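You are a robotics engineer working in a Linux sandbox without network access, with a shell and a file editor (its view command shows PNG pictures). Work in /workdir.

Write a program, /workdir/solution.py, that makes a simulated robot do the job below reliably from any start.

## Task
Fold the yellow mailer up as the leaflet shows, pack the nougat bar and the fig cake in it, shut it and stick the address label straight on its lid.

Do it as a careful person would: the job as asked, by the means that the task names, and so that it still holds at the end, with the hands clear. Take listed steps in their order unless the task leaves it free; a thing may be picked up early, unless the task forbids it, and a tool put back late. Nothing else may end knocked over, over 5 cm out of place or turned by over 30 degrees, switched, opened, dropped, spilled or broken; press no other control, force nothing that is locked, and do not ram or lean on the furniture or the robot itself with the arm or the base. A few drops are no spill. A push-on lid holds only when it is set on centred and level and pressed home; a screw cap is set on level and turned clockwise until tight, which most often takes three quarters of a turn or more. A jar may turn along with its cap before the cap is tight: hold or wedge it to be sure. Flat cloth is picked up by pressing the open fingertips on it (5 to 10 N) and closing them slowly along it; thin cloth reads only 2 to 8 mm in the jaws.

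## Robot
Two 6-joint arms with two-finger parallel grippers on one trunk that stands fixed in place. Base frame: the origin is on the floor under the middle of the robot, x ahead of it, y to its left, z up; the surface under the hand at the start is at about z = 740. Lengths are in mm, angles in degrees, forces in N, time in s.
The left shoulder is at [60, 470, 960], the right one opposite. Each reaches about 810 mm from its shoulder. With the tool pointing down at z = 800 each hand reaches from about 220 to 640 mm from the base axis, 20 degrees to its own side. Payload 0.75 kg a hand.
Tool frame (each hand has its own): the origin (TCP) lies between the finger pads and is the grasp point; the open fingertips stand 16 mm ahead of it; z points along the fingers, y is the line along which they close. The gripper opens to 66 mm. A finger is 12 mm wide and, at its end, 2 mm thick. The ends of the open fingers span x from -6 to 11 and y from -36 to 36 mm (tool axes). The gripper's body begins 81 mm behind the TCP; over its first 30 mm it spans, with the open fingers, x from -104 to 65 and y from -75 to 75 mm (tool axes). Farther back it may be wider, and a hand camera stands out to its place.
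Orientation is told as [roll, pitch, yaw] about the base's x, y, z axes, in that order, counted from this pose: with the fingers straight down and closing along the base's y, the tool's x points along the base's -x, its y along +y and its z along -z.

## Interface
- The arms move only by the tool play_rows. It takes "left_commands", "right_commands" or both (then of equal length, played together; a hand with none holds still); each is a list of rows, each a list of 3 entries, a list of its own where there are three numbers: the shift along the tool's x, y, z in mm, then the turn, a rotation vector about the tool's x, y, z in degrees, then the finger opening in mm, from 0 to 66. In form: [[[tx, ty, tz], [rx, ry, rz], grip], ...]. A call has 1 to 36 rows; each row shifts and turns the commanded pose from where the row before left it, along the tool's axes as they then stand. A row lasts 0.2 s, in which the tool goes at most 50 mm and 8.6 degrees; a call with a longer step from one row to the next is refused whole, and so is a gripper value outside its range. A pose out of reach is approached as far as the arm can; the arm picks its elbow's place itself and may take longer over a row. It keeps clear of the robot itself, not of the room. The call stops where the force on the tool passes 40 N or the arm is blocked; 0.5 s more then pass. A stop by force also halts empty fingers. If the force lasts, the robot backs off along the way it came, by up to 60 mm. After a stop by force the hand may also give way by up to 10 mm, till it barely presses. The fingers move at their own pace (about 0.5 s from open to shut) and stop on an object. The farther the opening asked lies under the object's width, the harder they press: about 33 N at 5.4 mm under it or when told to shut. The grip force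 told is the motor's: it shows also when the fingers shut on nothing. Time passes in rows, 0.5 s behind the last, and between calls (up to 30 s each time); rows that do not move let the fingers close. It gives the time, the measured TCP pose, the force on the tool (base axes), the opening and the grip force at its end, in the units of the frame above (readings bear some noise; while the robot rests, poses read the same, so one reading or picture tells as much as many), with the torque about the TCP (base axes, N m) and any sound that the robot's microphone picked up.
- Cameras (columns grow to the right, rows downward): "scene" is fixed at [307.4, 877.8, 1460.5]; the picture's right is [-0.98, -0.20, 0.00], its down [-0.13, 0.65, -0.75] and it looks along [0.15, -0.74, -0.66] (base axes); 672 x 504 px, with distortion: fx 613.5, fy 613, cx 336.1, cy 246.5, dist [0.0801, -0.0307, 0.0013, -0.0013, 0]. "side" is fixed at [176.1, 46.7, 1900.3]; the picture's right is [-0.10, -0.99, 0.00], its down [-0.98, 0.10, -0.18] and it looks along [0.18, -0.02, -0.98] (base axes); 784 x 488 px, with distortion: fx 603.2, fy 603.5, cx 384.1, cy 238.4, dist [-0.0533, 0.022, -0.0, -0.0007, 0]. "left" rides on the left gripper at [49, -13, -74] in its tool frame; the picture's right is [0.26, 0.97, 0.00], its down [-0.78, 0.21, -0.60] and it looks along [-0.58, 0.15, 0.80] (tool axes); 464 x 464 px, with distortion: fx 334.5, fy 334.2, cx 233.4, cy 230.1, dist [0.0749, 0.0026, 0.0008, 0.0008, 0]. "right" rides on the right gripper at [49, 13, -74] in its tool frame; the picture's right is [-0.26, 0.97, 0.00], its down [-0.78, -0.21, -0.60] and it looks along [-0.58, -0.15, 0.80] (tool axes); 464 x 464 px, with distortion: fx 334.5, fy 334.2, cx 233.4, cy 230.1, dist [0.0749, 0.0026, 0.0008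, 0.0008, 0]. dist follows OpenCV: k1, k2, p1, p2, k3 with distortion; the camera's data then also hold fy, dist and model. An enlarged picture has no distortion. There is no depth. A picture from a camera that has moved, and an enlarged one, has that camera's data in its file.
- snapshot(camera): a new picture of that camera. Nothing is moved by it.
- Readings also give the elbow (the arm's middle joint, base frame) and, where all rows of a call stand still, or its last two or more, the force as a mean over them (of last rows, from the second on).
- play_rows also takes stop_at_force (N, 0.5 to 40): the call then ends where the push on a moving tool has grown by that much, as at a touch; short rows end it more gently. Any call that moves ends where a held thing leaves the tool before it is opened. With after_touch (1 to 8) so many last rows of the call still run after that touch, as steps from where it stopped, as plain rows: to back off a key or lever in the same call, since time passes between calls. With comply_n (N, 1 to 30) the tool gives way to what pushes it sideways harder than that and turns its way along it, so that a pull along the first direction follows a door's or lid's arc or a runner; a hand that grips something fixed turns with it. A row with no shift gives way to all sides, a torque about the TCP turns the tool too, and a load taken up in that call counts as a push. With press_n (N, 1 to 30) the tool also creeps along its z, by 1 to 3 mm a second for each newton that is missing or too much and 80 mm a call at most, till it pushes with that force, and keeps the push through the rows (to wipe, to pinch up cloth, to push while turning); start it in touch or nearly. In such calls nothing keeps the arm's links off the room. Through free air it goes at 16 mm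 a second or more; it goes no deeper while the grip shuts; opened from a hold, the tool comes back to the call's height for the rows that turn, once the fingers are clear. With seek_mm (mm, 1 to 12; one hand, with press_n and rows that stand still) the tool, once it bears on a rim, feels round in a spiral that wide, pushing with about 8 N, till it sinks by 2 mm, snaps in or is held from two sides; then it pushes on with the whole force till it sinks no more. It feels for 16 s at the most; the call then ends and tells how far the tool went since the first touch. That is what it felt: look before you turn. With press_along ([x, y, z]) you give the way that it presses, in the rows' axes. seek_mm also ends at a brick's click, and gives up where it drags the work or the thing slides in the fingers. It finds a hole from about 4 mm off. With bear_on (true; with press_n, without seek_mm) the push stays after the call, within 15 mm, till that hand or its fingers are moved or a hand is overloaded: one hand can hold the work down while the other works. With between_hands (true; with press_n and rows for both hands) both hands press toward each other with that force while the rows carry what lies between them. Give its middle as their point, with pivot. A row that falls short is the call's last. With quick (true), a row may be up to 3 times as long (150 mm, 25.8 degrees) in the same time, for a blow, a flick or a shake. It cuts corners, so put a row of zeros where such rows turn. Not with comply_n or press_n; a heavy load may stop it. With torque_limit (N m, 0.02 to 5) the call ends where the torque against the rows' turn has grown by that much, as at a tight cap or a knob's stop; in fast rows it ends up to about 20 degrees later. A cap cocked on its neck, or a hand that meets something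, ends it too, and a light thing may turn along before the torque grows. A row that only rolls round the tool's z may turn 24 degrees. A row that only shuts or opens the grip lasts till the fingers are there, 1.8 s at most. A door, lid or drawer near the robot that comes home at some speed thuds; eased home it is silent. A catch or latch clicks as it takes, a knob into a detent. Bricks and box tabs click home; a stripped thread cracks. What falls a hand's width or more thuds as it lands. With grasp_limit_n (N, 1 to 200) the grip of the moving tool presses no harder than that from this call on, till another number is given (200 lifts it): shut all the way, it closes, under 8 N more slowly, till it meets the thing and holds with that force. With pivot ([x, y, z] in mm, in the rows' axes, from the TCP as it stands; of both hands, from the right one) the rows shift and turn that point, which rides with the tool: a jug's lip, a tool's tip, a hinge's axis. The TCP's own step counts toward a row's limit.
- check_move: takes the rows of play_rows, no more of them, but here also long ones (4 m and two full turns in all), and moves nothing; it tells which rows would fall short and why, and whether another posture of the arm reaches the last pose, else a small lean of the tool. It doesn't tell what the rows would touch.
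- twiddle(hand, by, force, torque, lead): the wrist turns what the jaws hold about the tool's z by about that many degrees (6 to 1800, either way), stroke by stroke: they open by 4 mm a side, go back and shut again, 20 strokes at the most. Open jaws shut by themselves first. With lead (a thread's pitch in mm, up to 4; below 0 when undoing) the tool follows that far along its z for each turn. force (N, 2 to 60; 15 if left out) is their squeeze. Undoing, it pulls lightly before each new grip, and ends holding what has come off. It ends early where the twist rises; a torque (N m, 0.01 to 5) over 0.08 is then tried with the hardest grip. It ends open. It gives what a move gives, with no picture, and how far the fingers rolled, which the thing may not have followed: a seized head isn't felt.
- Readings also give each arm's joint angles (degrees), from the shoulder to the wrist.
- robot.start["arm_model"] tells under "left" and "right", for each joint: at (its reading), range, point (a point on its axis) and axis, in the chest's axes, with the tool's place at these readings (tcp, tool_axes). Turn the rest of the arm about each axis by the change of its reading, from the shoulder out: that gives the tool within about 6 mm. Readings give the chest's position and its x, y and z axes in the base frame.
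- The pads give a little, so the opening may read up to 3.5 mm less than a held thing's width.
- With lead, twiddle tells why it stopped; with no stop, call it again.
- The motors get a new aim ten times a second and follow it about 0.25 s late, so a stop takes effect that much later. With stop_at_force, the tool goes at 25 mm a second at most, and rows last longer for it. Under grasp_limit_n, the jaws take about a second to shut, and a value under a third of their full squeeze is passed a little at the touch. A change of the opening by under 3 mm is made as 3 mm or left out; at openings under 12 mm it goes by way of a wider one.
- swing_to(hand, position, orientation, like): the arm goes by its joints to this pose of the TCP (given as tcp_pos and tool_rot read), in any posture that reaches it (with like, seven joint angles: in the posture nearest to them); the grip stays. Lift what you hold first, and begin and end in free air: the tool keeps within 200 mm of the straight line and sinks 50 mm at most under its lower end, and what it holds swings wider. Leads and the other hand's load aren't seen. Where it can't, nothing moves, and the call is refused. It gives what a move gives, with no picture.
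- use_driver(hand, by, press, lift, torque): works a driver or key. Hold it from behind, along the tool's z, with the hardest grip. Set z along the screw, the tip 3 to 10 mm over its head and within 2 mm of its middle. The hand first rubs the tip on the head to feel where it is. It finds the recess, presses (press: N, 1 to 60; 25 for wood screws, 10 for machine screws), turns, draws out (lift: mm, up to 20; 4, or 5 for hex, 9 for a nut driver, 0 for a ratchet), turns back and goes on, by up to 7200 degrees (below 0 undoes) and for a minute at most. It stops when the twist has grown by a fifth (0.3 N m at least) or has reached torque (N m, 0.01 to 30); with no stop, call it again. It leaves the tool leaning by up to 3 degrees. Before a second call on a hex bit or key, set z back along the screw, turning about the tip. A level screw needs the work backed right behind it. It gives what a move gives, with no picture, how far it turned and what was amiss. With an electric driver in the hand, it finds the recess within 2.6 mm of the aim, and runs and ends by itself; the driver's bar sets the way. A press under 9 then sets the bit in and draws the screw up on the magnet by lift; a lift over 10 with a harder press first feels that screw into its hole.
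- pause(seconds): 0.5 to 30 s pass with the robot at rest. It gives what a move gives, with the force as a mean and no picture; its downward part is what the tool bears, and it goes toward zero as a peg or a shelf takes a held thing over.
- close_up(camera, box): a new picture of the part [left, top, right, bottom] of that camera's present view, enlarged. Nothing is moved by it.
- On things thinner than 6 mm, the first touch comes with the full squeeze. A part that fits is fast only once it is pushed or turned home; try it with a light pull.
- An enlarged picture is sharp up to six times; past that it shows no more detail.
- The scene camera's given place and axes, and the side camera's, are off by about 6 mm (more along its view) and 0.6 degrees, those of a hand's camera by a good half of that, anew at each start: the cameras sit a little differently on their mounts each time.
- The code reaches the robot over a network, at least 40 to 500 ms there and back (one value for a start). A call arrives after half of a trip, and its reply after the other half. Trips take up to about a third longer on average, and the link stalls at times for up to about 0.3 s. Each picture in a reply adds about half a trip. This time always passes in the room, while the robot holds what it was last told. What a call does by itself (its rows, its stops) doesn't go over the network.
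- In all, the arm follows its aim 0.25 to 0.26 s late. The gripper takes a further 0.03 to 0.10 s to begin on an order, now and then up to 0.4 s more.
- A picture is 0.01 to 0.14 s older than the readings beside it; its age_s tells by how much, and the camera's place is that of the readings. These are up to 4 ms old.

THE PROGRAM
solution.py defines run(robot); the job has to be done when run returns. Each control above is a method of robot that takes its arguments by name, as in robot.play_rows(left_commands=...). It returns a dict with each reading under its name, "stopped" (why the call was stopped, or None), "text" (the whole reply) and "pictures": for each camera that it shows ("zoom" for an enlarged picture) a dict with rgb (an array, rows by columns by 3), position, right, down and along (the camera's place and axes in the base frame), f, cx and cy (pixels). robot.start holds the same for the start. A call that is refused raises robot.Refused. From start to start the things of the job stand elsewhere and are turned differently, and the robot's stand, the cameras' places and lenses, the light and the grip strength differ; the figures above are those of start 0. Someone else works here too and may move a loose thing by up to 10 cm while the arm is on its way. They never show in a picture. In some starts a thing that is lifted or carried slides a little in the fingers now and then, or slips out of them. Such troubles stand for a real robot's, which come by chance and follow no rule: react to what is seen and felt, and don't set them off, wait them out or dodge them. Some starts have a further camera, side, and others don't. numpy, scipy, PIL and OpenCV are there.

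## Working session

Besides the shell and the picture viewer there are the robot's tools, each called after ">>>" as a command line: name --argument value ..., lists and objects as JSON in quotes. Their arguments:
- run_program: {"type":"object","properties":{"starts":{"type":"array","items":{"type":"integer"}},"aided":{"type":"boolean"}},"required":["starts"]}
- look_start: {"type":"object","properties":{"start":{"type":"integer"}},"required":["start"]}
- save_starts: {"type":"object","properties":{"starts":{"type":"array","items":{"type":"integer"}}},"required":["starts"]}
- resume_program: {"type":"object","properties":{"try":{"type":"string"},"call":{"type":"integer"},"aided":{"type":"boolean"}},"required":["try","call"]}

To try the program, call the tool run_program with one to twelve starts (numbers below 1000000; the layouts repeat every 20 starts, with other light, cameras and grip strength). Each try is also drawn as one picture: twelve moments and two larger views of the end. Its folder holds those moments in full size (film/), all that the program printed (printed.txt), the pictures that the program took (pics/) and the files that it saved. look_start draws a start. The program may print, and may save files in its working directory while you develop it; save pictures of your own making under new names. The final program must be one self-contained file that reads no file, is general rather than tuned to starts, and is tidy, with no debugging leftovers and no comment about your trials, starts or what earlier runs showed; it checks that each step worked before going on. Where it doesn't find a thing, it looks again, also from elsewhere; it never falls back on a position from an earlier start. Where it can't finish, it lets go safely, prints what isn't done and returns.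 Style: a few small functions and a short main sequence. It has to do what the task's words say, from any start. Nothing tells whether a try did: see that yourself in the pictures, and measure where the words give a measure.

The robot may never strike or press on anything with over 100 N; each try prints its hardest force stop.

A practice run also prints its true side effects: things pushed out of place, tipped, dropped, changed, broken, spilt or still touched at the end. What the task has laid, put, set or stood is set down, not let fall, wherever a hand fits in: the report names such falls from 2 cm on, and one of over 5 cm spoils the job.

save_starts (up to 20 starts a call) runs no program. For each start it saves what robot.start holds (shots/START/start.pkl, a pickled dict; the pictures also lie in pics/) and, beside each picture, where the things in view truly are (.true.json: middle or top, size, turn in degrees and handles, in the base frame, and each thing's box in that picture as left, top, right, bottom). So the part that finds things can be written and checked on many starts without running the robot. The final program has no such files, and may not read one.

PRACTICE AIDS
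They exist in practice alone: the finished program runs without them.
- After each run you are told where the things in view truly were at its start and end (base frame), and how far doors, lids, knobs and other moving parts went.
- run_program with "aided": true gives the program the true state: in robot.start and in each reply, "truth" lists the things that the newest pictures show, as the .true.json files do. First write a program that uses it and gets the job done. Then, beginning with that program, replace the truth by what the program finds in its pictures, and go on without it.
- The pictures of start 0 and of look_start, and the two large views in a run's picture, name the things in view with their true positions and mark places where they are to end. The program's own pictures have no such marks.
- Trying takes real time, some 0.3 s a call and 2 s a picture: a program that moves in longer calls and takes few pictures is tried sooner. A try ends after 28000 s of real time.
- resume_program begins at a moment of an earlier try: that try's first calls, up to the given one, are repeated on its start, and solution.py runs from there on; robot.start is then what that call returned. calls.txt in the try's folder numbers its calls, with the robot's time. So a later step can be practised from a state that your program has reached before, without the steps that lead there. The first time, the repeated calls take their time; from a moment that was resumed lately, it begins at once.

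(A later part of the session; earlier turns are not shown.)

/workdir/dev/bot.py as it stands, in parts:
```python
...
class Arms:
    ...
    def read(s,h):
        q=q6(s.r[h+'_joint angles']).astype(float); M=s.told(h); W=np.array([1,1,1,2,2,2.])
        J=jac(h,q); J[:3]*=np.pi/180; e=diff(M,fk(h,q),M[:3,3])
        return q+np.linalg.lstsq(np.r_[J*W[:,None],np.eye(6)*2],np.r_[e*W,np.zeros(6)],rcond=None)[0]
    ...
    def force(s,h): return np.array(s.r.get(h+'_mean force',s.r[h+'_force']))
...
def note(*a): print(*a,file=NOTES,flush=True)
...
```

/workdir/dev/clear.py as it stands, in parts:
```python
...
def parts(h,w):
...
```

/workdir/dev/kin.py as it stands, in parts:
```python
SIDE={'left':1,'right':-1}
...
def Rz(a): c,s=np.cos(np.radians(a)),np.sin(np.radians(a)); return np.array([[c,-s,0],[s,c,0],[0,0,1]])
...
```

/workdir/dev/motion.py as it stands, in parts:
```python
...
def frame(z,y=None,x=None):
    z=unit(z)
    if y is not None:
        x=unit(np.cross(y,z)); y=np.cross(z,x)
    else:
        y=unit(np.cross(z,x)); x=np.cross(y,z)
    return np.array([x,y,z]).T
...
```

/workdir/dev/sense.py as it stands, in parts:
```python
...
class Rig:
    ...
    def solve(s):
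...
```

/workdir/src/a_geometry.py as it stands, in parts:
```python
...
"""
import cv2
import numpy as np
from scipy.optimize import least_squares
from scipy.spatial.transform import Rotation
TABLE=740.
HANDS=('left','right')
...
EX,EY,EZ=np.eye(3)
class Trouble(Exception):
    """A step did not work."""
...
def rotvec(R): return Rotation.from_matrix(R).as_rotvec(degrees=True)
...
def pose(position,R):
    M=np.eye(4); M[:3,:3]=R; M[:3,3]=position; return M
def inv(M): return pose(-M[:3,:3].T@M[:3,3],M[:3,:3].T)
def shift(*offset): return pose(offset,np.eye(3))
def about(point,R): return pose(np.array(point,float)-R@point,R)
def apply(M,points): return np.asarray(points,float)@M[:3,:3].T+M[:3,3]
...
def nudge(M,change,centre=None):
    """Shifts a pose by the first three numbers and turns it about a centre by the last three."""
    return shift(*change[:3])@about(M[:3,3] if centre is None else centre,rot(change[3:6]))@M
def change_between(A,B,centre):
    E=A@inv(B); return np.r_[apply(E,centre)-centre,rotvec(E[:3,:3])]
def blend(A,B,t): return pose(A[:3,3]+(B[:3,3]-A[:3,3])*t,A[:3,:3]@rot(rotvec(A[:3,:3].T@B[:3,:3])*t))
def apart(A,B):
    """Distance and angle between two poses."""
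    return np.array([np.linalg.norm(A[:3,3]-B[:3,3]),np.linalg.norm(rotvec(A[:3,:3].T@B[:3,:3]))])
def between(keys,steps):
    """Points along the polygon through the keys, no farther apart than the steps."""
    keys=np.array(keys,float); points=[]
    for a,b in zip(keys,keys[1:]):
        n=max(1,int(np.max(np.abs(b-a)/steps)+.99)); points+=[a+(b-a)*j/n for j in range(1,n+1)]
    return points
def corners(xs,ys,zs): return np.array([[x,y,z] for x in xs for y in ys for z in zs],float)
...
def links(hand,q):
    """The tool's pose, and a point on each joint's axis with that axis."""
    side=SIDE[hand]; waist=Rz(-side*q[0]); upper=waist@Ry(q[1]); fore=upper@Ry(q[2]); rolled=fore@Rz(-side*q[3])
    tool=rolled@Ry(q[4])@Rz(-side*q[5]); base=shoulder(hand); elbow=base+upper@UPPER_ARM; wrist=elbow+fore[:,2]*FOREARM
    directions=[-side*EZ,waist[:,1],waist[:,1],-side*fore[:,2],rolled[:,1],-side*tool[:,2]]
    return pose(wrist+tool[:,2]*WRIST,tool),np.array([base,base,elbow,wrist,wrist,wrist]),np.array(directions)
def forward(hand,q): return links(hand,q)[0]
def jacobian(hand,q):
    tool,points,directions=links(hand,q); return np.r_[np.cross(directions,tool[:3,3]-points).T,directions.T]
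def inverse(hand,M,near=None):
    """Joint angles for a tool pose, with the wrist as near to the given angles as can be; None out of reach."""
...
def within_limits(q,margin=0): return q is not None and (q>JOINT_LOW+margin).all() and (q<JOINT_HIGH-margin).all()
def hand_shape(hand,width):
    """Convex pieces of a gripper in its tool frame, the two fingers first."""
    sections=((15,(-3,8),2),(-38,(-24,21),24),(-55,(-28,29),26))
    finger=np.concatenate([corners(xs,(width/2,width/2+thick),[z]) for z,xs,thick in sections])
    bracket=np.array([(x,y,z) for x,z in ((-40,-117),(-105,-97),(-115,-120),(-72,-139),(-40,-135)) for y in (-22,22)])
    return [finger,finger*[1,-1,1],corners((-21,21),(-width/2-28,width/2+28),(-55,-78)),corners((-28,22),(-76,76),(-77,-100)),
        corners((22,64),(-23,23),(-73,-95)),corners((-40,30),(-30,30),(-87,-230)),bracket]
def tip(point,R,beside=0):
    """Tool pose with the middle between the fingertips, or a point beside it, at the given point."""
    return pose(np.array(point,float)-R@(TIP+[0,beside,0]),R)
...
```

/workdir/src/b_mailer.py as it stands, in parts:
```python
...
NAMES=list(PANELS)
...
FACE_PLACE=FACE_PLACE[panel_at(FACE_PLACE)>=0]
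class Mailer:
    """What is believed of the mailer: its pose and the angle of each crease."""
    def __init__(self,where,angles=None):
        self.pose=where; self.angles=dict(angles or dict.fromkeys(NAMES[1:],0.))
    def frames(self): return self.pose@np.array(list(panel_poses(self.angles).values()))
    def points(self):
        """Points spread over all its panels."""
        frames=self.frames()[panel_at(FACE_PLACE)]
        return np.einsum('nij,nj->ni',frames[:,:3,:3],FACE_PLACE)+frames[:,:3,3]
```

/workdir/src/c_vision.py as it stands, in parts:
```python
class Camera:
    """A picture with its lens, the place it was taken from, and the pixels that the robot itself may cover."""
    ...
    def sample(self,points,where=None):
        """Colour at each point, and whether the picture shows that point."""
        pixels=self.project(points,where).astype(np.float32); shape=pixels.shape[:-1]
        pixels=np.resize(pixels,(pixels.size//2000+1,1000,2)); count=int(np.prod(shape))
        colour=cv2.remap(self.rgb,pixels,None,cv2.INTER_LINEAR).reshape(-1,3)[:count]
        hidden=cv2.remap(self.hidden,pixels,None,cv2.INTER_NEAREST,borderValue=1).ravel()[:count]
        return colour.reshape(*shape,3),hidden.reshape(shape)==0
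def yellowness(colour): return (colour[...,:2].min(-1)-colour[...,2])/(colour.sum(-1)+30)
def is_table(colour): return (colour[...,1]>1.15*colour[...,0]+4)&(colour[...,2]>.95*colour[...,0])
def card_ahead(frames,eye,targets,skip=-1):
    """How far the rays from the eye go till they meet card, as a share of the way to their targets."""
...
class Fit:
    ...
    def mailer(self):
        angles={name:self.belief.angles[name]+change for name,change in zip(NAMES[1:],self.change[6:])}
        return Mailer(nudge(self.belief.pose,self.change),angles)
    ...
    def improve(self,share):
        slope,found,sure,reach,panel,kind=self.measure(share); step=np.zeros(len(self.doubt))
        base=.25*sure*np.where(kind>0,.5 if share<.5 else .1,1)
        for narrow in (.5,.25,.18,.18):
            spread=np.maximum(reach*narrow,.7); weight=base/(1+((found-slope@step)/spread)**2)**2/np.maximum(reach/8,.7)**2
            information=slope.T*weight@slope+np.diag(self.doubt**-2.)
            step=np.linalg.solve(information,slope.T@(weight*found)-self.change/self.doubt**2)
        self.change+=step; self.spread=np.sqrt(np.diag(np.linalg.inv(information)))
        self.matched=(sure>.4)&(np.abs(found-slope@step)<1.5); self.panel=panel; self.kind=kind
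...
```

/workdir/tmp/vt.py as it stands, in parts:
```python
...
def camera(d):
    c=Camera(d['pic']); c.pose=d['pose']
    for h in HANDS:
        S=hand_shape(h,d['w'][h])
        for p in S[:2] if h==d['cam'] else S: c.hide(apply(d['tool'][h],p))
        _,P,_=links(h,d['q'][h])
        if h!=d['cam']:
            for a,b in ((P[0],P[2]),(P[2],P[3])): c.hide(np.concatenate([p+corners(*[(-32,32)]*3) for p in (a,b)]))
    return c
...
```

```bash
cd /workdir && python3 - <<'E'
import pickle,json,glob
exec(open('src/a_geometry.py').read())
np.set_printoptions(precision=1,suppress=True,linewidth=200)
for s in range(20):
    st=pickle.load(open(f'shots/{s}/start.pkl','rb'))
    T={}
    for f in sorted(glob.glob(f'shots/{s}/pics/*.true.json')):
        for t in json.load(open(f))['things']: T[t['name']]=t
    e=[]
    for h in HANDS:
        q=np.array(st[h+'_joint angles'])[[0,1,3,4,5,6]]; e.append(forward(h,q)[:3,3]-st[h+'_tcp_pos'])
    print(s,np.round(np.abs(e).max(),1),T['yellow mailer']['centre'][2],T['yellow mailer']['size'],T.get('address label',{}).get('centre',[0,0,0])[2],np.array(st['left_tcp_pos']).round(),np.array(st['right_tcp_pos']).round(),st['pictures']['side']['position'].round())
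E
```

```text
0 0.4 741.0 [196.0, 118.0, 3.0] 816.0 [ 321.  150. 1050.] [ 331. -126. 1052.] [ 176.   47. 1900.]
1 0.5 741.0 [196.0, 118.0, 3.0] 816.0 [ 343.  239. 1051.] [ 386. -160.  980.] [ 197.  290. 1855.]
2 0.4 741.0 [196.0, 118.0, 3.0] 816.0 [ 350.  229. 1063.] [ 341.  -92. 1006.] [ 571.  214. 1901.]
3 0.6 741.0 [196.0, 118.0, 3.0] 816.0 [ 325.  477. 1008.] [289.  25. 981.] [ 116.  296. 1899.]
4 0.6 741.0 [196.0, 118.0, 3.0] 816.0 [405. 310. 992.] [285. -50. 949.] [ 111.   57. 1872.]
5 0.5 741.0 [196.0, 118.0, 3.0] 816.0 [ 365.  206. 1040.] [ 338. -105. 1030.] [ -89.  -97. 2156.]
6 0.5 741.0 [196.0, 118.0, 3.0] 816.0 [ 397.  385. 1059.] [289. -10. 949.] [ 153.  137. 1844.]
7 0.6 741.0 [196.0, 118.0, 3.0] 816.0 [ 352.  226. 1028.] [351. -42. 977.] [  12.  201. 2198.]
8 0.5 741.0 [196.0, 118.0, 3.0] 816.0 [ 358.  217. 1058.] [ 283.  -62. 1030.] [ -15.  291. 2157.]
9 0.6 741.0 [196.0, 118.0, 3.0] 816.0 [ 320.  153. 1046.] [ 347.  -69. 1019.] [  72.   66. 1884.]
10 0.7 741.0 [196.0, 118.0, 3.0] 816.0 [ 387.  389. 1018.] [ 290.   -8. 1004.] [ 177.   71. 1888.]
11 0.6 741.0 [196.0, 118.0, 3.0] 816.0 [374. 187. 973.] [ 334. -118.  996.] [  35.  190. 2192.]
12 0.6 741.0 [196.0, 118.0, 3.0] 816.0 [366. 361. 993.] [289.   1. 949.] [  88.  366. 1874.]
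13 0.6 741.0 [196.0, 118.0, 3.0] 816.0 [470. 339. 972.] [ 285.  -55. 1065.] [ 456.  241. 1915.]
14 0.6 741.0 [196.0, 118.0, 3.0] 816.0 [ 422.  345. 1006.] [290.  -4. 994.] [  28.  189. 1840.]
15 0.5 741.0 [196.0, 118.0, 3.0] 816.0 [ 361.  346. 1004.] [ 290.    2. 1004.] [ -32.  -76. 2188.]
16 0.9 741.0 [196.0, 118.0, 3.0] 816.0 [ 297.  380. 1027.] [288.  23. 949.] [ 739.  162. 1850.]
17 0.5 741.0 [196.0, 118.0, 3.0] 816.0 [ 387.  344. 1047.] [354.  -1. 983.] [ 120.  252. 1832.]
18 0.4 741.0 [196.0, 118.0, 3.0] 816.0 [ 344.  237. 1070.] [350. -47. 984.] [ 143. -143. 1910.]
19 0.6 741.0 [196.0, 118.0, 3.0] 816.0 [ 373.  378. 1006.] [ 351.  -43. 1018.] [   4.  365. 1853.]
```

```bash
cd /workdir && cat > tmp/col.py <<'E'
import pickle,json,glob
for f in ('a_geometry','b_mailer','c_vision'): exec(open('/workdir/src/%s.py'%f).read())
np.set_printoptions(precision=2,suppress=True,linewidth=200)
teal=lambda c:(c[...,1]-c[...,0])/(c.sum(-1)+30)
for s in range(20):
    st=pickle.load(open(f'shots/{s}/start.pkl','rb')); T={}
    for f in sorted(glob.glob(f'shots/{s}/pics/*.true.json')):
        for t in json.load(open(f))['things']: T[t['name']]=t
    o=[]
    for n in ('scene','side','left','right'):
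        c=Camera(st['pictures'][n]); P=corners(np.arange(230,620,10),np.arange(-400,560,10),[740]); col,sh=c.sample(P); t=teal(col[sh]); tb=t>.5*np.percentile(t,90)
        o.append('%s %.2f/%.2f'%(n[:2],np.percentile(t[tb],10),np.median(t[tb])))
        if n=='side':
            m=lambda k,dz,off=0:(lambda col:'%.2f,%.2f,%3d'%(np.median(teal(col)),np.median(yellowness(col)),np.median(col.mean(-1))))(c.sample(apply(pose(T[k]['centre'],Rz(T[k]['yaw'])),corners([-20,0,20],[off-8,off,off+8],[dz])))[0]) if k in T else '-'
            x=[m('nougat bar',8),m('address label',0),m('label feeder',38,20),'tb %d'%np.median(col[sh][tb].mean(-1))]
    print(s,*o,'|',*x)
E
python3 tmp/col.py; ls runs/*/tape.pkl | awk -F/ '{print $2}' | grep -v start11 | tr '\n' ' '; ls runs | grep -v start11 | tr '\n' ' '
```

```text
0 sc 0.12/0.13 si 0.09/0.11 le 0.10/0.11 ri 0.10/0.11 | -0.02,0.05,208 -0.00,0.02,237 - tb 90
1 sc 0.09/0.11 si 0.08/0.10 le 0.09/0.10 ri 0.10/0.12 | -0.03,0.04,183 -0.02,0.01,217 -0.08,0.06, 15 tb 89
2 sc 0.07/0.08 si 0.06/0.07 le 0.09/0.09 ri 0.08/0.09 | -0.04,0.05,224 -0.02,0.02,235 -0.01,-0.00, 80 tb 94
3 sc 0.10/0.11 si 0.09/0.10 le 0.09/0.11 ri 0.08/0.10 | -0.03,0.04,138 -0.01,0.01,221 - tb 83
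4 sc 0.09/0.10 si 0.08/0.09 le 0.09/0.10 ri 0.09/0.11 | -0.02,0.03,178 -0.01,0.01, 83 -0.01,0.02, 71 tb 102
5 sc 0.08/0.09 si 0.09/0.10 le 0.08/0.09 ri 0.09/0.10 | -0.06,0.05, 21 -0.00,0.01,188 - tb 85
6 sc 0.10/0.11 si 0.09/0.10 le 0.12/0.13 ri 0.09/0.11 | -0.01,0.03,224 -0.00,0.01,250 - tb 105
7 sc 0.09/0.10 si 0.10/0.11 le 0.12/0.13 ri 0.11/0.12 | -0.00,0.02, 63 0.01,-0.01,213 - tb 88
8 sc 0.10/0.11 si 0.10/0.12 le 0.11/0.12 ri 0.09/0.11 | -0.01,0.03,205 0.00,-0.00,223 - tb 92
9 sc 0.10/0.11 si 0.08/0.10 le 0.09/0.10 ri 0.09/0.10 | -0.02,0.05,180 -0.01,0.03, 80 - tb 84
10 sc 0.12/0.14 si 0.12/0.13 le 0.10/0.13 ri 0.12/0.13 | 0.01,-0.01,206 0.02,-0.04,217 - tb 91
11 sc 0.09/0.10 si 0.08/0.09 le 0.09/0.11 ri 0.08/0.09 | -0.03,0.04,206 -0.01,0.02,223 - tb 86
12 sc 0.11/0.12 si 0.10/0.12 le 0.11/0.12 ri 0.12/0.14 | -0.01,0.04,215 0.00,0.00,218 - tb 81
13 sc 0.13/0.14 si 0.12/0.13 le 0.11/0.13 ri 0.12/0.14 | -0.00,0.04,172 0.01,-0.00,201 - tb 76
14 sc 0.11/0.13 si 0.10/0.11 le 0.10/0.11 ri 0.11/0.13 | -0.04,0.06, 21 -0.01,0.01,225 - tb 83
15 sc 0.10/0.11 si 0.09/0.11 le 0.10/0.11 ri 0.09/0.11 | -0.01,0.03,179 -0.00,0.01,216 - tb 88
16 sc 0.10/0.12 si 0.10/0.11 le 0.10/0.12 ri 0.12/0.14 | -0.00,0.01,228 0.01,-0.01,247 - tb 112
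17 sc 0.10/0.12 si 0.10/0.11 le 0.11/0.12 ri 0.10/0.12 | -0.01,0.03,178 0.00,-0.00,220 - tb 85
18 sc 0.10/0.12 si 0.10/0.11 le 0.08/0.09 ri 0.10/0.11 | 0.00,0.04, 49 0.01,0.00,216 - tb 101
19 sc 0.08/0.10 si 0.08/0.09 le 0.08/0.09 ri 0.08/0.10 | -0.00,0.03,246 0.00,-0.00,254 - tb 129
002_start0 003_start0 006_start15 
```

```bash
cd /workdir && python3 - <<'E'
s=open('src/c_vision.py').read()
s=s.replace('''def is_table(colour): return (colour[...,1]>1.15*colour[...,0]+4)&(colour[...,2]>.95*colour[...,0])
''','''def like_card(colour): return np.clip((yellowness(colour)-.17)/.08,0,1)
def like_table(colour): return np.clip(((colour[...,1]-colour[...,0])/(colour.sum(-1)+30)-.025)/.045,0,1)
def like_goods(colour): return 1-np.maximum(like_table(colour),like_card(colour))
def like_paper(colour): return np.clip((colour.min(-1)-105)/50,0,1)*like_goods(colour)
''')
s=s.replace('''self.change+=step; self.spread=np.sqrt(np.diag(np.linalg.inv(information)))''','''self.change+=step; self.covariance=np.linalg.inv(information); self.spread=np.sqrt(np.diag(self.covariance))''')
s+='''def best_pose(rate,guess,reach,step,turn,turn_step):
    """Tries the poses on a grid in the plane of a guess; gives the best rating and its pose."""
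    grid=lambda limit,size:np.arange(-int(limit/size),int(limit/size)+1)*size
    offsets=corners(grid(reach,step),grid(reach,step),[0])@guess[:3,:3].T; found=[]
    for yaw in grid(turn,turn_step):
        turned=guess@about([0,0,0],Rz(yaw)); ratings=rate(turned,offsets)-1e-5*(np.linalg.norm(offsets,axis=1)+abs(yaw))
        found.append((ratings.max(),shift(*offsets[ratings.argmax()])@turned))
    return max(found,key=lambda entry:entry[0])
def search_mailer(cameras,belief,reach,turn):
    """Pose near the believed one at which the mailer's panels cover card and no table in the pictures."""
    points=apply(inv(belief.pose),belief.points())[::2]
    def rate(where,offsets):
        samples=[camera.sample(apply(where,points)+offsets[:,None]) for camera in cameras]
        return sum(((like_card(colour)-like_table(colour))*shown).mean(1) for colour,shown in samples)
    return best_pose(rate,best_pose(rate,belief.pose,reach,16,turn,8)[1],12,4,6,2)[1]
def rate_block(cameras,size,likeness,margin):
    """Rates poses of a block's top by how the pictures change across its silhouette: 1 is a perfect match."""
    half=np.array(size)/2; along=np.linspace(-.85,.85,7); out=np.repeat([EX,EY,-EX,-EY],len(along),0)
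    rim=(out+np.cross(EZ,out)*np.tile(along,4)[:,None])*half
    def rate(where,offsets):
        total=seen=0
        for camera in cameras:
            facing=((apply(inv(where),camera.pose[:3,3])-rim)*out).sum(1)>0; edge=rim-np.outer(facing,EZ)*size[2]
            (inside,shown),(outside,clear)=[camera.sample(apply(where,edge+side*margin*out)+offsets[:,None]) for side in (-1,1)]
            total=total+((likeness(inside)-likeness(outside))*shown*clear).sum(1); seen=seen+(shown*clear).sum(1)
        return total/np.maximum(seen,.75*len(rim))
    return rate
def find_block(cameras,size,likeness,guess,reach,turn):
    """Rating and pose of the top of a block near a guess."""
    for margin,step in ((7,8),(3,3),(1.5,1),(1,.4)):
        guess=best_pose(rate_block(cameras,size,likeness,margin),guess,reach,step,turn,step)[1]; reach=turn=1.3*step
    return rate_block(cameras,size,likeness,3)(guess,np.zeros((1,3)))[0],guess
'''
open('src/c_vision.py','w').write(s)
s=open('src/a_geometry.py').read()
old=s[s.index("    sections=((15"):s.index("def tip(")]
new='''    sections=[corners(xs,(width/2,width/2+thick),[z]) for z,xs,thick in ((15,(-3,8),2),(-10,(-13,14),12),(-38,(-24,21),24),(-55,(-28,29),26))]
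    fingers=[np.r_[a,b]*[1,side,1] for a,b in zip(sections,sections[1:]) for side in (1,-1)]
    bracket=np.array([(x,y,z) for x,z in ((-40,-117),(-105,-97),(-115,-120),(-72,-139),(-40,-135)) for y in (-22,22)])
    return fingers+[corners((-21,21),(-width/2-28,width/2+28),(-55,-78)),corners((-28,22),(-76,76),(-77,-100)),
        corners((22,64),(-23,23),(-73,-95)),corners((-40,30),(-30,30),(-87,-230)),bracket]
'''
s=s.replace(old,new).replace('''def hand_shape(hand,width):
    """Convex pieces of a gripper in its tool frame, the two fingers first."""''','''def hand_shape(width):
    """Convex pieces of a gripper in its tool frame; the first six are the fingers."""''')
s=s.replace("import cv2\n","from typing import NamedTuple\nimport cv2\n").replace("from scipy.optimize import least_squares\n","from scipy import ndimage\nfrom scipy.optimize import least_squares\n")
open('src/a_geometry.py','w').write(s)
s=open('src/b_mailer.py').read()
old=s[s.index("class Mailer:"):s.index("    def frames(")]
new='''class Mailer:
    """What is believed of the mailer: its pose, the angle of each crease and how doubtful that is."""
    def __init__(self,where,angles=None):
        self.pose=where; self.angles=dict(angles or dict.fromkeys(NAMES[1:],0.)); self.doubt=dict.fromkeys(NAMES[1:],.5)
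    def bend(self,name,angle,doubt=10.):
        self.angles[name]=float(angle); self.doubt[name]=doubt
'''
open('src/b_mailer.py','w').write(s.replace(old,new))
E
cat > src/d_rig.py <<'E'
ARM_DOUBT=np.r_[1.5,1.5,1.5,4,2,3,0,.08,.08,.2,.3,0,6,6,6,.5,.5,.5,3,3,3,.35,.35,.35]
FIXED_CAMERA_DOUBT=np.array([8,8,10,.6,.6,.6])
MIDDLE=np.array([400,0,TABLE])
def told_pose(reading,hand):
    turn=Rotation.from_euler('xyz',reading[hand+'_tool_rot'],degrees=True).as_matrix()
    return pose(reading[hand+'_tcp_pos'],turn@np.diag([-1,1,-1]))
def told_joints(reading,hand):
    """The joint readings, refined by the finer reading of the tool's pose."""
    q=np.delete(reading[hand+'_joint angles'],2).astype(float); told=told_pose(reading,hand); weight=np.repeat([1,2],3)
    slope=jacobian(hand,q)*(weight*np.repeat([np.pi/180,1],3))[:,None]; error=change_between(told,forward(hand,q),told[:3,3])*weight
    return q+np.linalg.solve(slope.T@slope+4*np.eye(6),slope.T@error)
def weight_torques(hand,q):
    tool,points,directions=links(hand,q); masses=np.array([(points[1]+points[2])/2,(points[2]+points[3])/2,points[3]+tool[:3,2]*85])
    levers=np.array([(masses[first:]-point).sum(0) for point,first in zip(points,(0,0,1,2,2,2))])
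    return .0085*(levers[:,0]*directions[:,1]-levers[:,1]*directions[:,0])
class Rig:
    """Where the hands and cameras truly are, given what they read.

    An arm's errors are its joints' offsets, their sag under its weight, the shift of its foot and that of its camera.
    """
    def __init__(self,start):
        told={name:Camera(picture).pose for name,picture in start['pictures'].items()}
        self.mount={hand:inv(told_pose(start,hand))@told.pop(hand) for hand in HANDS}
        self.told=told; self.fixed=dict(told); self.errors={hand:np.zeros(len(ARM_DOUBT)) for hand in HANDS}; self.views=[]
    def tool(self,hand,q,errors=None):
        errors=self.errors[hand] if errors is None else errors
        return nudge(forward(hand,q+errors[:6]+errors[6:12]*weight_torques(hand,q)),errors[12:18],MIDDLE)
    def camera(self,hand,q,errors=None):
        errors=self.errors[hand] if errors is None else errors
        return self.tool(hand,q,errors)@nudge(self.mount[hand],errors[18:])
    def joints(self,hand,M,near=None):
        """Joint readings at which the tool truly is at a pose; None out of reach."""
        q=inverse(hand,M,near)
        for _ in range(3):
            if q is None: break
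            q=inverse(hand,forward(hand,q)@inv(self.tool(hand,q))@M,q)
        return q
    def add_view(self,hand,q,seen,covariance):
        """Notes the pose at which a hand's camera saw the mailer from, with its covariance about the mailer's middle."""
        covariance=covariance[:6,:6]+np.diag([.5,.5,.5,.1,.1,.1])**2
        self.views.append((hand,q,seen,np.linalg.cholesky(np.linalg.inv(covariance)).T))
E
sed -i 's/hand_shape(h,d\[.w.\]\[h\])/hand_shape(d["w"][h])/; s/S\[:2\] if/S[:6] if/' tmp/vt.py; python3 tmp/vt.py | cut -c1-120
```

```text
[89] 0.3s sc 0.94 [ 0.8 -0.8  1.2] -> [ 1.3  0.8 -0.1] sd [1.1 1.7 0.1] front -1(1) back -5(1) lid 0(1) outerL 1(2) bear
[90] 0.2s sc 0.94 [-4.3  2.2 -2.9] -> [-1.2  1.7 -0.3] sd [1.2 1.  0.2] front 0(1) back -1(1) lid -1(2) tuck 2(1) outerL
[147] 0.2s sc 0.93 [ 1.7 -2.   4.2] -> [0.2 1.8 0.1] sd [1.4 1.5 0.6] front 1(1) back -6(1) lid -1(1) fearL -11(2) wingL
[147, 148] 0.5s sc 0.93 [10.1  8.5  2.2] -> [ 1.4 -0.4  1.1] sd [1.1 1.4 0.4] front 1(1) back -7(1) lid -0(1) outerL -4(
[186] 0.2s sc 0.93 [-4.8 10.8 -2.4] -> [1.4 1.5 0.5] sd [1.  1.4 0.1] front -2(3) back -0(1) lid 1(2) tuck -2(3) outerR 
[186, 188] 0.5s sc 0.92 [-3.7  0.7 -2.4] -> [ 0.6 -0.   0.5] sd [0.8 1.  0.1] back 1(1) lid -1(1) tuck 1(1) bearL -7(1) 
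[244] 0.3s sc 0.95 [2.3 8.5 3.7] -> [ 2.1  2.4 -0.2] sd [1.  1.5 0.1] back -1(1) lid 0(1) tuck 3(2) bearL -7(1) wingL -0
[333] 0.2s sc 0.94 [-0.1 -9.5 -7.7] -> [-0.1  0.9 -1.1] sd [1.2 1.5 0.2] front -3(1) back -8(1) lid -1(2) tuck -3(2) out
[343] 0.3s sc 0.97 [-9.4  6.6 -3.3] -> [ 0.6 -0.4  0. ] sd [1.  1.5 0.1] front -1(0) back -2(0) lid -8(1) outerL -3(2) b
[103, 104] 0.5s sc 0.91 [-3.   3.8  2.3] -> [-0.1  0.8 -0.2] sd [0.8 1.  0.1] front 0(1) back -0(1) lid -2(1) tuck 2(1) 
[160] 0.3s sc 0.61 [ -0.5 -12.9   4.4] -> [ 5.6 -6.6  1.6] sd [2.2 5.2 1.1] front 4(3) back -1(3)
```

```bash
cd /workdir && python3 - <<'E'
s=open('src/d_rig.py').read()
s=s[:s.index("    def add_view(")]+'''    def add_view(self,hand,q,fit):
        """Notes where a hand's camera saw the mailer that lies at its believed pose."""
        covariance=fit.covariance[:6,:6]+np.diag([.5,.5,.5,.1,.1,.1])**2; seen=inv(fit.cameras[0].pose)@fit.mailer().pose
        self.views.append([fit.belief.pose,hand,q,seen,np.linalg.cholesky(np.linalg.inv(covariance)).T])
    def solve(self):
        """Fits the arms' errors to all views. Gives the shift of the whole scene that goes with them."""
        def unpack(x):
            return about(MIDDLE,Rz(x[2]))@shift(x[0],x[1],0),dict(zip(HANDS,x[3:].reshape(2,-1)*ARM_DOUBT))
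        def residuals(x):
            moved,errors=unpack(x); parts=[x[3:]]
            for where,hand,q,seen,weight in self.views:
                parts.append(weight@change_between(self.camera(hand,q,errors[hand])@seen,moved@where,where[:3,3]))
            for name,told in self.told.items(): parts.append(change_between(moved@self.fixed[name],told,told[:3,3])/FIXED_CAMERA_DOUBT)
            return np.concatenate(parts)
        start=np.concatenate([np.zeros(3)]+[self.errors[hand]/(ARM_DOUBT+1e-9) for hand in HANDS])
        result=least_squares(residuals,start,loss='soft_l1',f_scale=2,max_nfev=8); moved,self.errors=unpack(result.x)
        self.fixed={name:moved@where for name,where in self.fixed.items()}
        for view in self.views: view[0]=moved@view[0]
        note('solve',len(self.views),round(result.cost,1),result.x[:3],*[self.errors[hand][:6] for hand in HANDS])
        return moved
'''
open('src/d_rig.py','w').write(s)
E
cat > src/e_arms.py <<'E'
STIFFNESS=np.array([2.8,3.6,6.5,1.,2.2,.25])
LAG_RISING=np.array([.2,.85,.4,.3,.35,.3])
LAG_FALLING=np.array([-.2,-1.45,-.55,-.3,-.45,-.3])
ROW_LIMIT=np.array([49,8.5])
NO_FORCE=np.zeros(3)
class Aim(NamedTuple):
    """A tool pose, the opening of the fingers (None leaves it) and the force that the tool is to exert there."""
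    pose:np.ndarray
    grip:float=None
    force:np.ndarray=NO_FORCE
def rows_between(A,B,grip,count):
    steps=[inv(blend(A,B,i/count))@blend(A,B,(i+1)/count) for i in range(count)]
    return [[step[:3,3].tolist(),rotvec(step[:3,:3]).tolist(),float(grip)] for step in steps]
def box_gap(points,low,high): return np.linalg.norm(np.maximum(np.maximum(low-points,points-high),0),axis=-1).min()
def rod_gap(points,a,b): return np.linalg.norm(points-a-np.outer(np.clip((points-a)@(b-a)/((b-a)@(b-a)),0,1),b-a),axis=1).min()
class Arm:
    """One soft arm. Its motors are led by what friction and the wanted force will take."""
    def __init__(self,bench,hand):
        self.bench=bench; self.hand=hand; self.grip=self.width(); self.hold=None; self.way=np.zeros(6); self.forget_aim()
    def forget_aim(self):
        self.q=self.joints(); self.sent=self.q; self.force=NO_FORCE; self.bias=np.zeros(6)
    def joints(self): return told_joints(self.bench.reading,self.hand)
    def width(self): return self.bench.reading[self.hand+'_width']
    def squeeze(self): return self.bench.reading[self.hand+'_gripper_force']
    def at(self): return self.bench.rig.tool(self.hand,self.joints())
    def aim(self): return self.bench.rig.tool(self.hand,self.q)
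    def solve(self,M,near=None):
        q=self.bench.rig.joints(self.hand,M,near)
        if not within_limits(q): raise Trouble(f'the {self.hand} hand cannot reach {M[:3,3].round()}')
        return q
    def reaches(self,M): return within_limits(self.bench.rig.joints(self.hand,M),4)
    def lead(self,q,force):
        """What to tell the motors so that the joints get to q and the tool exerts a force."""
        self.way=np.clip(self.way+(q-self.q)/.25,-1,1); self.q=q; self.force=force
        lag=(LAG_RISING*(1+self.way)+LAG_FALLING*(1-self.way))/2
        return q+self.bias+lag+jacobian(self.hand,q)[:3].T@force/1000/STIFFNESS
    def go(self,*aims,**options): self.bench.go({self:list(aims)},**options)
    def set_grip(self,width,wait=3,**options): self.go(Aim(self.aim(),width,self.force),wait=wait,**options)
    def unload(self): self.go(Aim(self.aim()))
    def back_off(self,distance): self.go(Aim(self.aim()@shift(0,0,-distance)))
    def rise(self,height): self.go(Aim(shift(0,0,height)@self.aim()))
    def trim(self): self.bias=self.bias+(self.q-self.joints())/2
    def settle(self,tries=3):
        """Works off what is left between the tool and its aim."""
        for _ in range(tries):
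            if apart(self.at(),self.aim())[0]<1.2: return
            error=self.q-self.joints(); turning=(np.abs(error)>.12)&(error*self.way<=0)
            self.way=np.where(turning,np.sign(error),self.way)
            self.bench.send({self:[(np.where(turning,self.q+.8*np.where(error>0,LAG_RISING,LAG_FALLING),self.sent+error),self.grip)]})
    def body(self,q,width):
        """Convex pieces of the gripper and the arm in the base frame."""
        tool=self.bench.rig.tool(self.hand,q); joints=links(self.hand,q)[1]; cube=corners(*[(-30,30)]*3)
        return [apply(tool,piece) for piece in hand_shape(width)]+[np.r_[joints[i]+cube,joints[i+1]+cube] for i in (1,2)]
    def gap(self,q,width,obstacles):
        """Least distance of the gripper and the forearm from some points, the table and the robot's own plate."""
        tool=self.bench.rig.tool(self.hand,q); local=apply(inv(tool),obstacles); pieces=hand_shape(width)
        own=apply(tool,np.concatenate(pieces)); joints=links(self.hand,q)[1]
        gaps=[box_gap(local,piece.min(0),piece.max(0)) for piece in pieces]
        return min(*gaps,rod_gap(obstacles,joints[2],joints[3])-40,own[:,2].min()-TABLE,box_gap(own,*PLATE))
    def route(self,M,width):
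        """Joint angles along the shortest of a few detours to a pose that keeps clear of everything."""
        obstacles=self.bench.obstacles(self); goal=self.solve(M); rig=self.bench.rig; routes=[]
        raised=lambda A:[[]]+[[rig.joints(self.hand,shift(*offset)@A)] for offset in ((0,0,60),(0,0,150),(-50,60*SIDE[self.hand],110))]
        for leave in raised(self.aim()):
            for arrive in raised(M):
                for middle in ([],[self.solve(self.rest)]):
                    keys=[self.q,*leave,*middle,*arrive,goal]
                    if all(map(within_limits,keys[1:])): routes.append(between(keys,[3.5,3.5,4,7,7,8]))
        wanted=min(25,self.gap(self.q,width,obstacles)-2,self.gap(goal,width,obstacles)-2); best=None
        for path in sorted(routes,key=len):
            gap=min(self.gap(q,width,obstacles) for q in path)
            if best is None or gap>best[0]+2: best=gap,path
            if gap>=wanted: break
        note('   route',self.hand,len(best[1]),'gap %.0f of %.0f'%(best[0],wanted),only=best[0]<wanted or wanted<8)
        return best[1]
    def travel(self,aim,wait=0):
        """Goes to a pose through free air, in whatever way the joints need."""
        grip=self.grip if aim.grip is None else aim.grip
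        self.bench.run({self:[(q,grip,NO_FORCE) for q in self.route(aim.pose,max(grip,self.grip))]},wait)
    def park(self): self.travel(Aim(self.rest))
class Arms:
    """Both arms, and the link to the robot."""
    def __init__(self,robot):
        self.robot=robot; self.reading=robot.start; self.rig=Rig(robot.start); self.heard=''
        self.arms={hand:Arm(self,hand) for hand in HANDS}
    def go(self,aims,step=25,turn=7,wait=0,**options):
        """Moves arms together along straight lines through their aims."""
        aims={arm:[aim] if isinstance(aim,Aim) else aim for arm,aim in aims.items()}; paths={arm:[] for arm in aims}
        last={arm:(Aim(arm.aim(),arm.grip,arm.force),arm.q) for arm in aims}
        for i in range(max(map(len,aims.values()))):
            legs={arm:(*last[arm],way[min(i,len(way)-1)]) for arm,way in aims.items()}
            count=max(int(max(*apart(a.pose,b.pose)/[step,turn],np.linalg.norm(b.force-a.force)/6,1)+.99) for a,_,b in legs.values())
            for arm,(a,q,b) in legs.items():
                grip=a.grip if b.grip is None else b.grip
                for t in np.arange(1,count+1)/count:
                    q=arm.solve(blend(a.pose,b.pose,t),q); paths[arm].append((q,grip,a.force+(b.force-a.force)*t))
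                last[arm]=Aim(b.pose,grip,b.force),q
        self.run(paths,wait,**options)
    def run(self,paths,wait=0,**options):
        self.send({arm:[(arm.lead(q,force),grip) for q,grip,force in path+path[-1:]*wait] for arm,path in paths.items()},**options)
    def send(self,orders,**options):
        """Plays lists of motor angles and openings, in as few calls as fit."""
        done=0; length=max(map(len,orders.values()))
        while done<length:
            rows={arm:[] for arm in orders}; source=[]
            while done<length:
                legs={arm:(forward(arm.hand,arm.sent),forward(arm.hand,order[done][0])) for arm,order in orders.items()}
                count=max(int(max(apart(*leg)/ROW_LIMIT))+1 for leg in legs.values())
                if source and len(source)+count>36: break
                for arm,order in orders.items():
                    arm.sent,arm.grip=order[done]; rows[arm]+=rows_between(*legs[arm],arm.grip,count)
                source+=[done]*count; done+=1
            self.reading=self.robot.play_rows(**{arm.hand+'_commands':rows[arm] for arm in rows},**options)
            self.heard+=str(self.reading.get('heard','')); why=self.reading['stopped'] or ''
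            if 'left the tool' in why:
                done=source[int(why.split('row ')[1].split()[0])-1]
                for arm in self.arms.values():
                    orders.setdefault(arm,[(arm.sent,arm.grip)]*length); arm.sent=arm.joints()
            elif why or 'short' in self.reading['text']:
                for arm in self.arms.values(): arm.forget_aim()
                raise Trouble(why or 'an arm fell short of its aim')
E
grep -h "short" runs/*/printed.txt | head -3 | cut -c1-300; grep -h "let go" runs/04[0-7]*/notes.txt | sort | uniq -c | head -4; python3 - <<'E'
import pickle
st,tape=pickle.load(open('/workdir/runs/056_start11/tape.pkl','rb'))
for n,k,r in tape:
    if r.get('stopped'): print(r['stopped'])
    if 'heard' in r: print(repr(r['heard']))
E
```

```text
STOP 51 None ["right hand out of reach, approached as far as the arm can: row 3 (row 3: the arm would meet the robot's body; short by 9.0 mm and 0.0 degrees)"]
STOP 52 None ["right hand out of reach, approached as far as the arm can: row 1 (row 1: the arm would meet the robot's body; short by 14.0 mm and 1.0 degrees)"]
STOP 56 None ["right hand out of reach, approached as far as the arm can: row 1 (row 1: the arm would meet the robot's body; short by 12.0 mm and 1.0 degrees)"]
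      1 let go 129 stopped in row 5 (left hand): th
      5 let go 139 stopped in row 3 (left hand): th
stopped in row 3 (left hand): the held thing left the tool; the commanded pose is now the measured one
'click, click'
'click, click'
```

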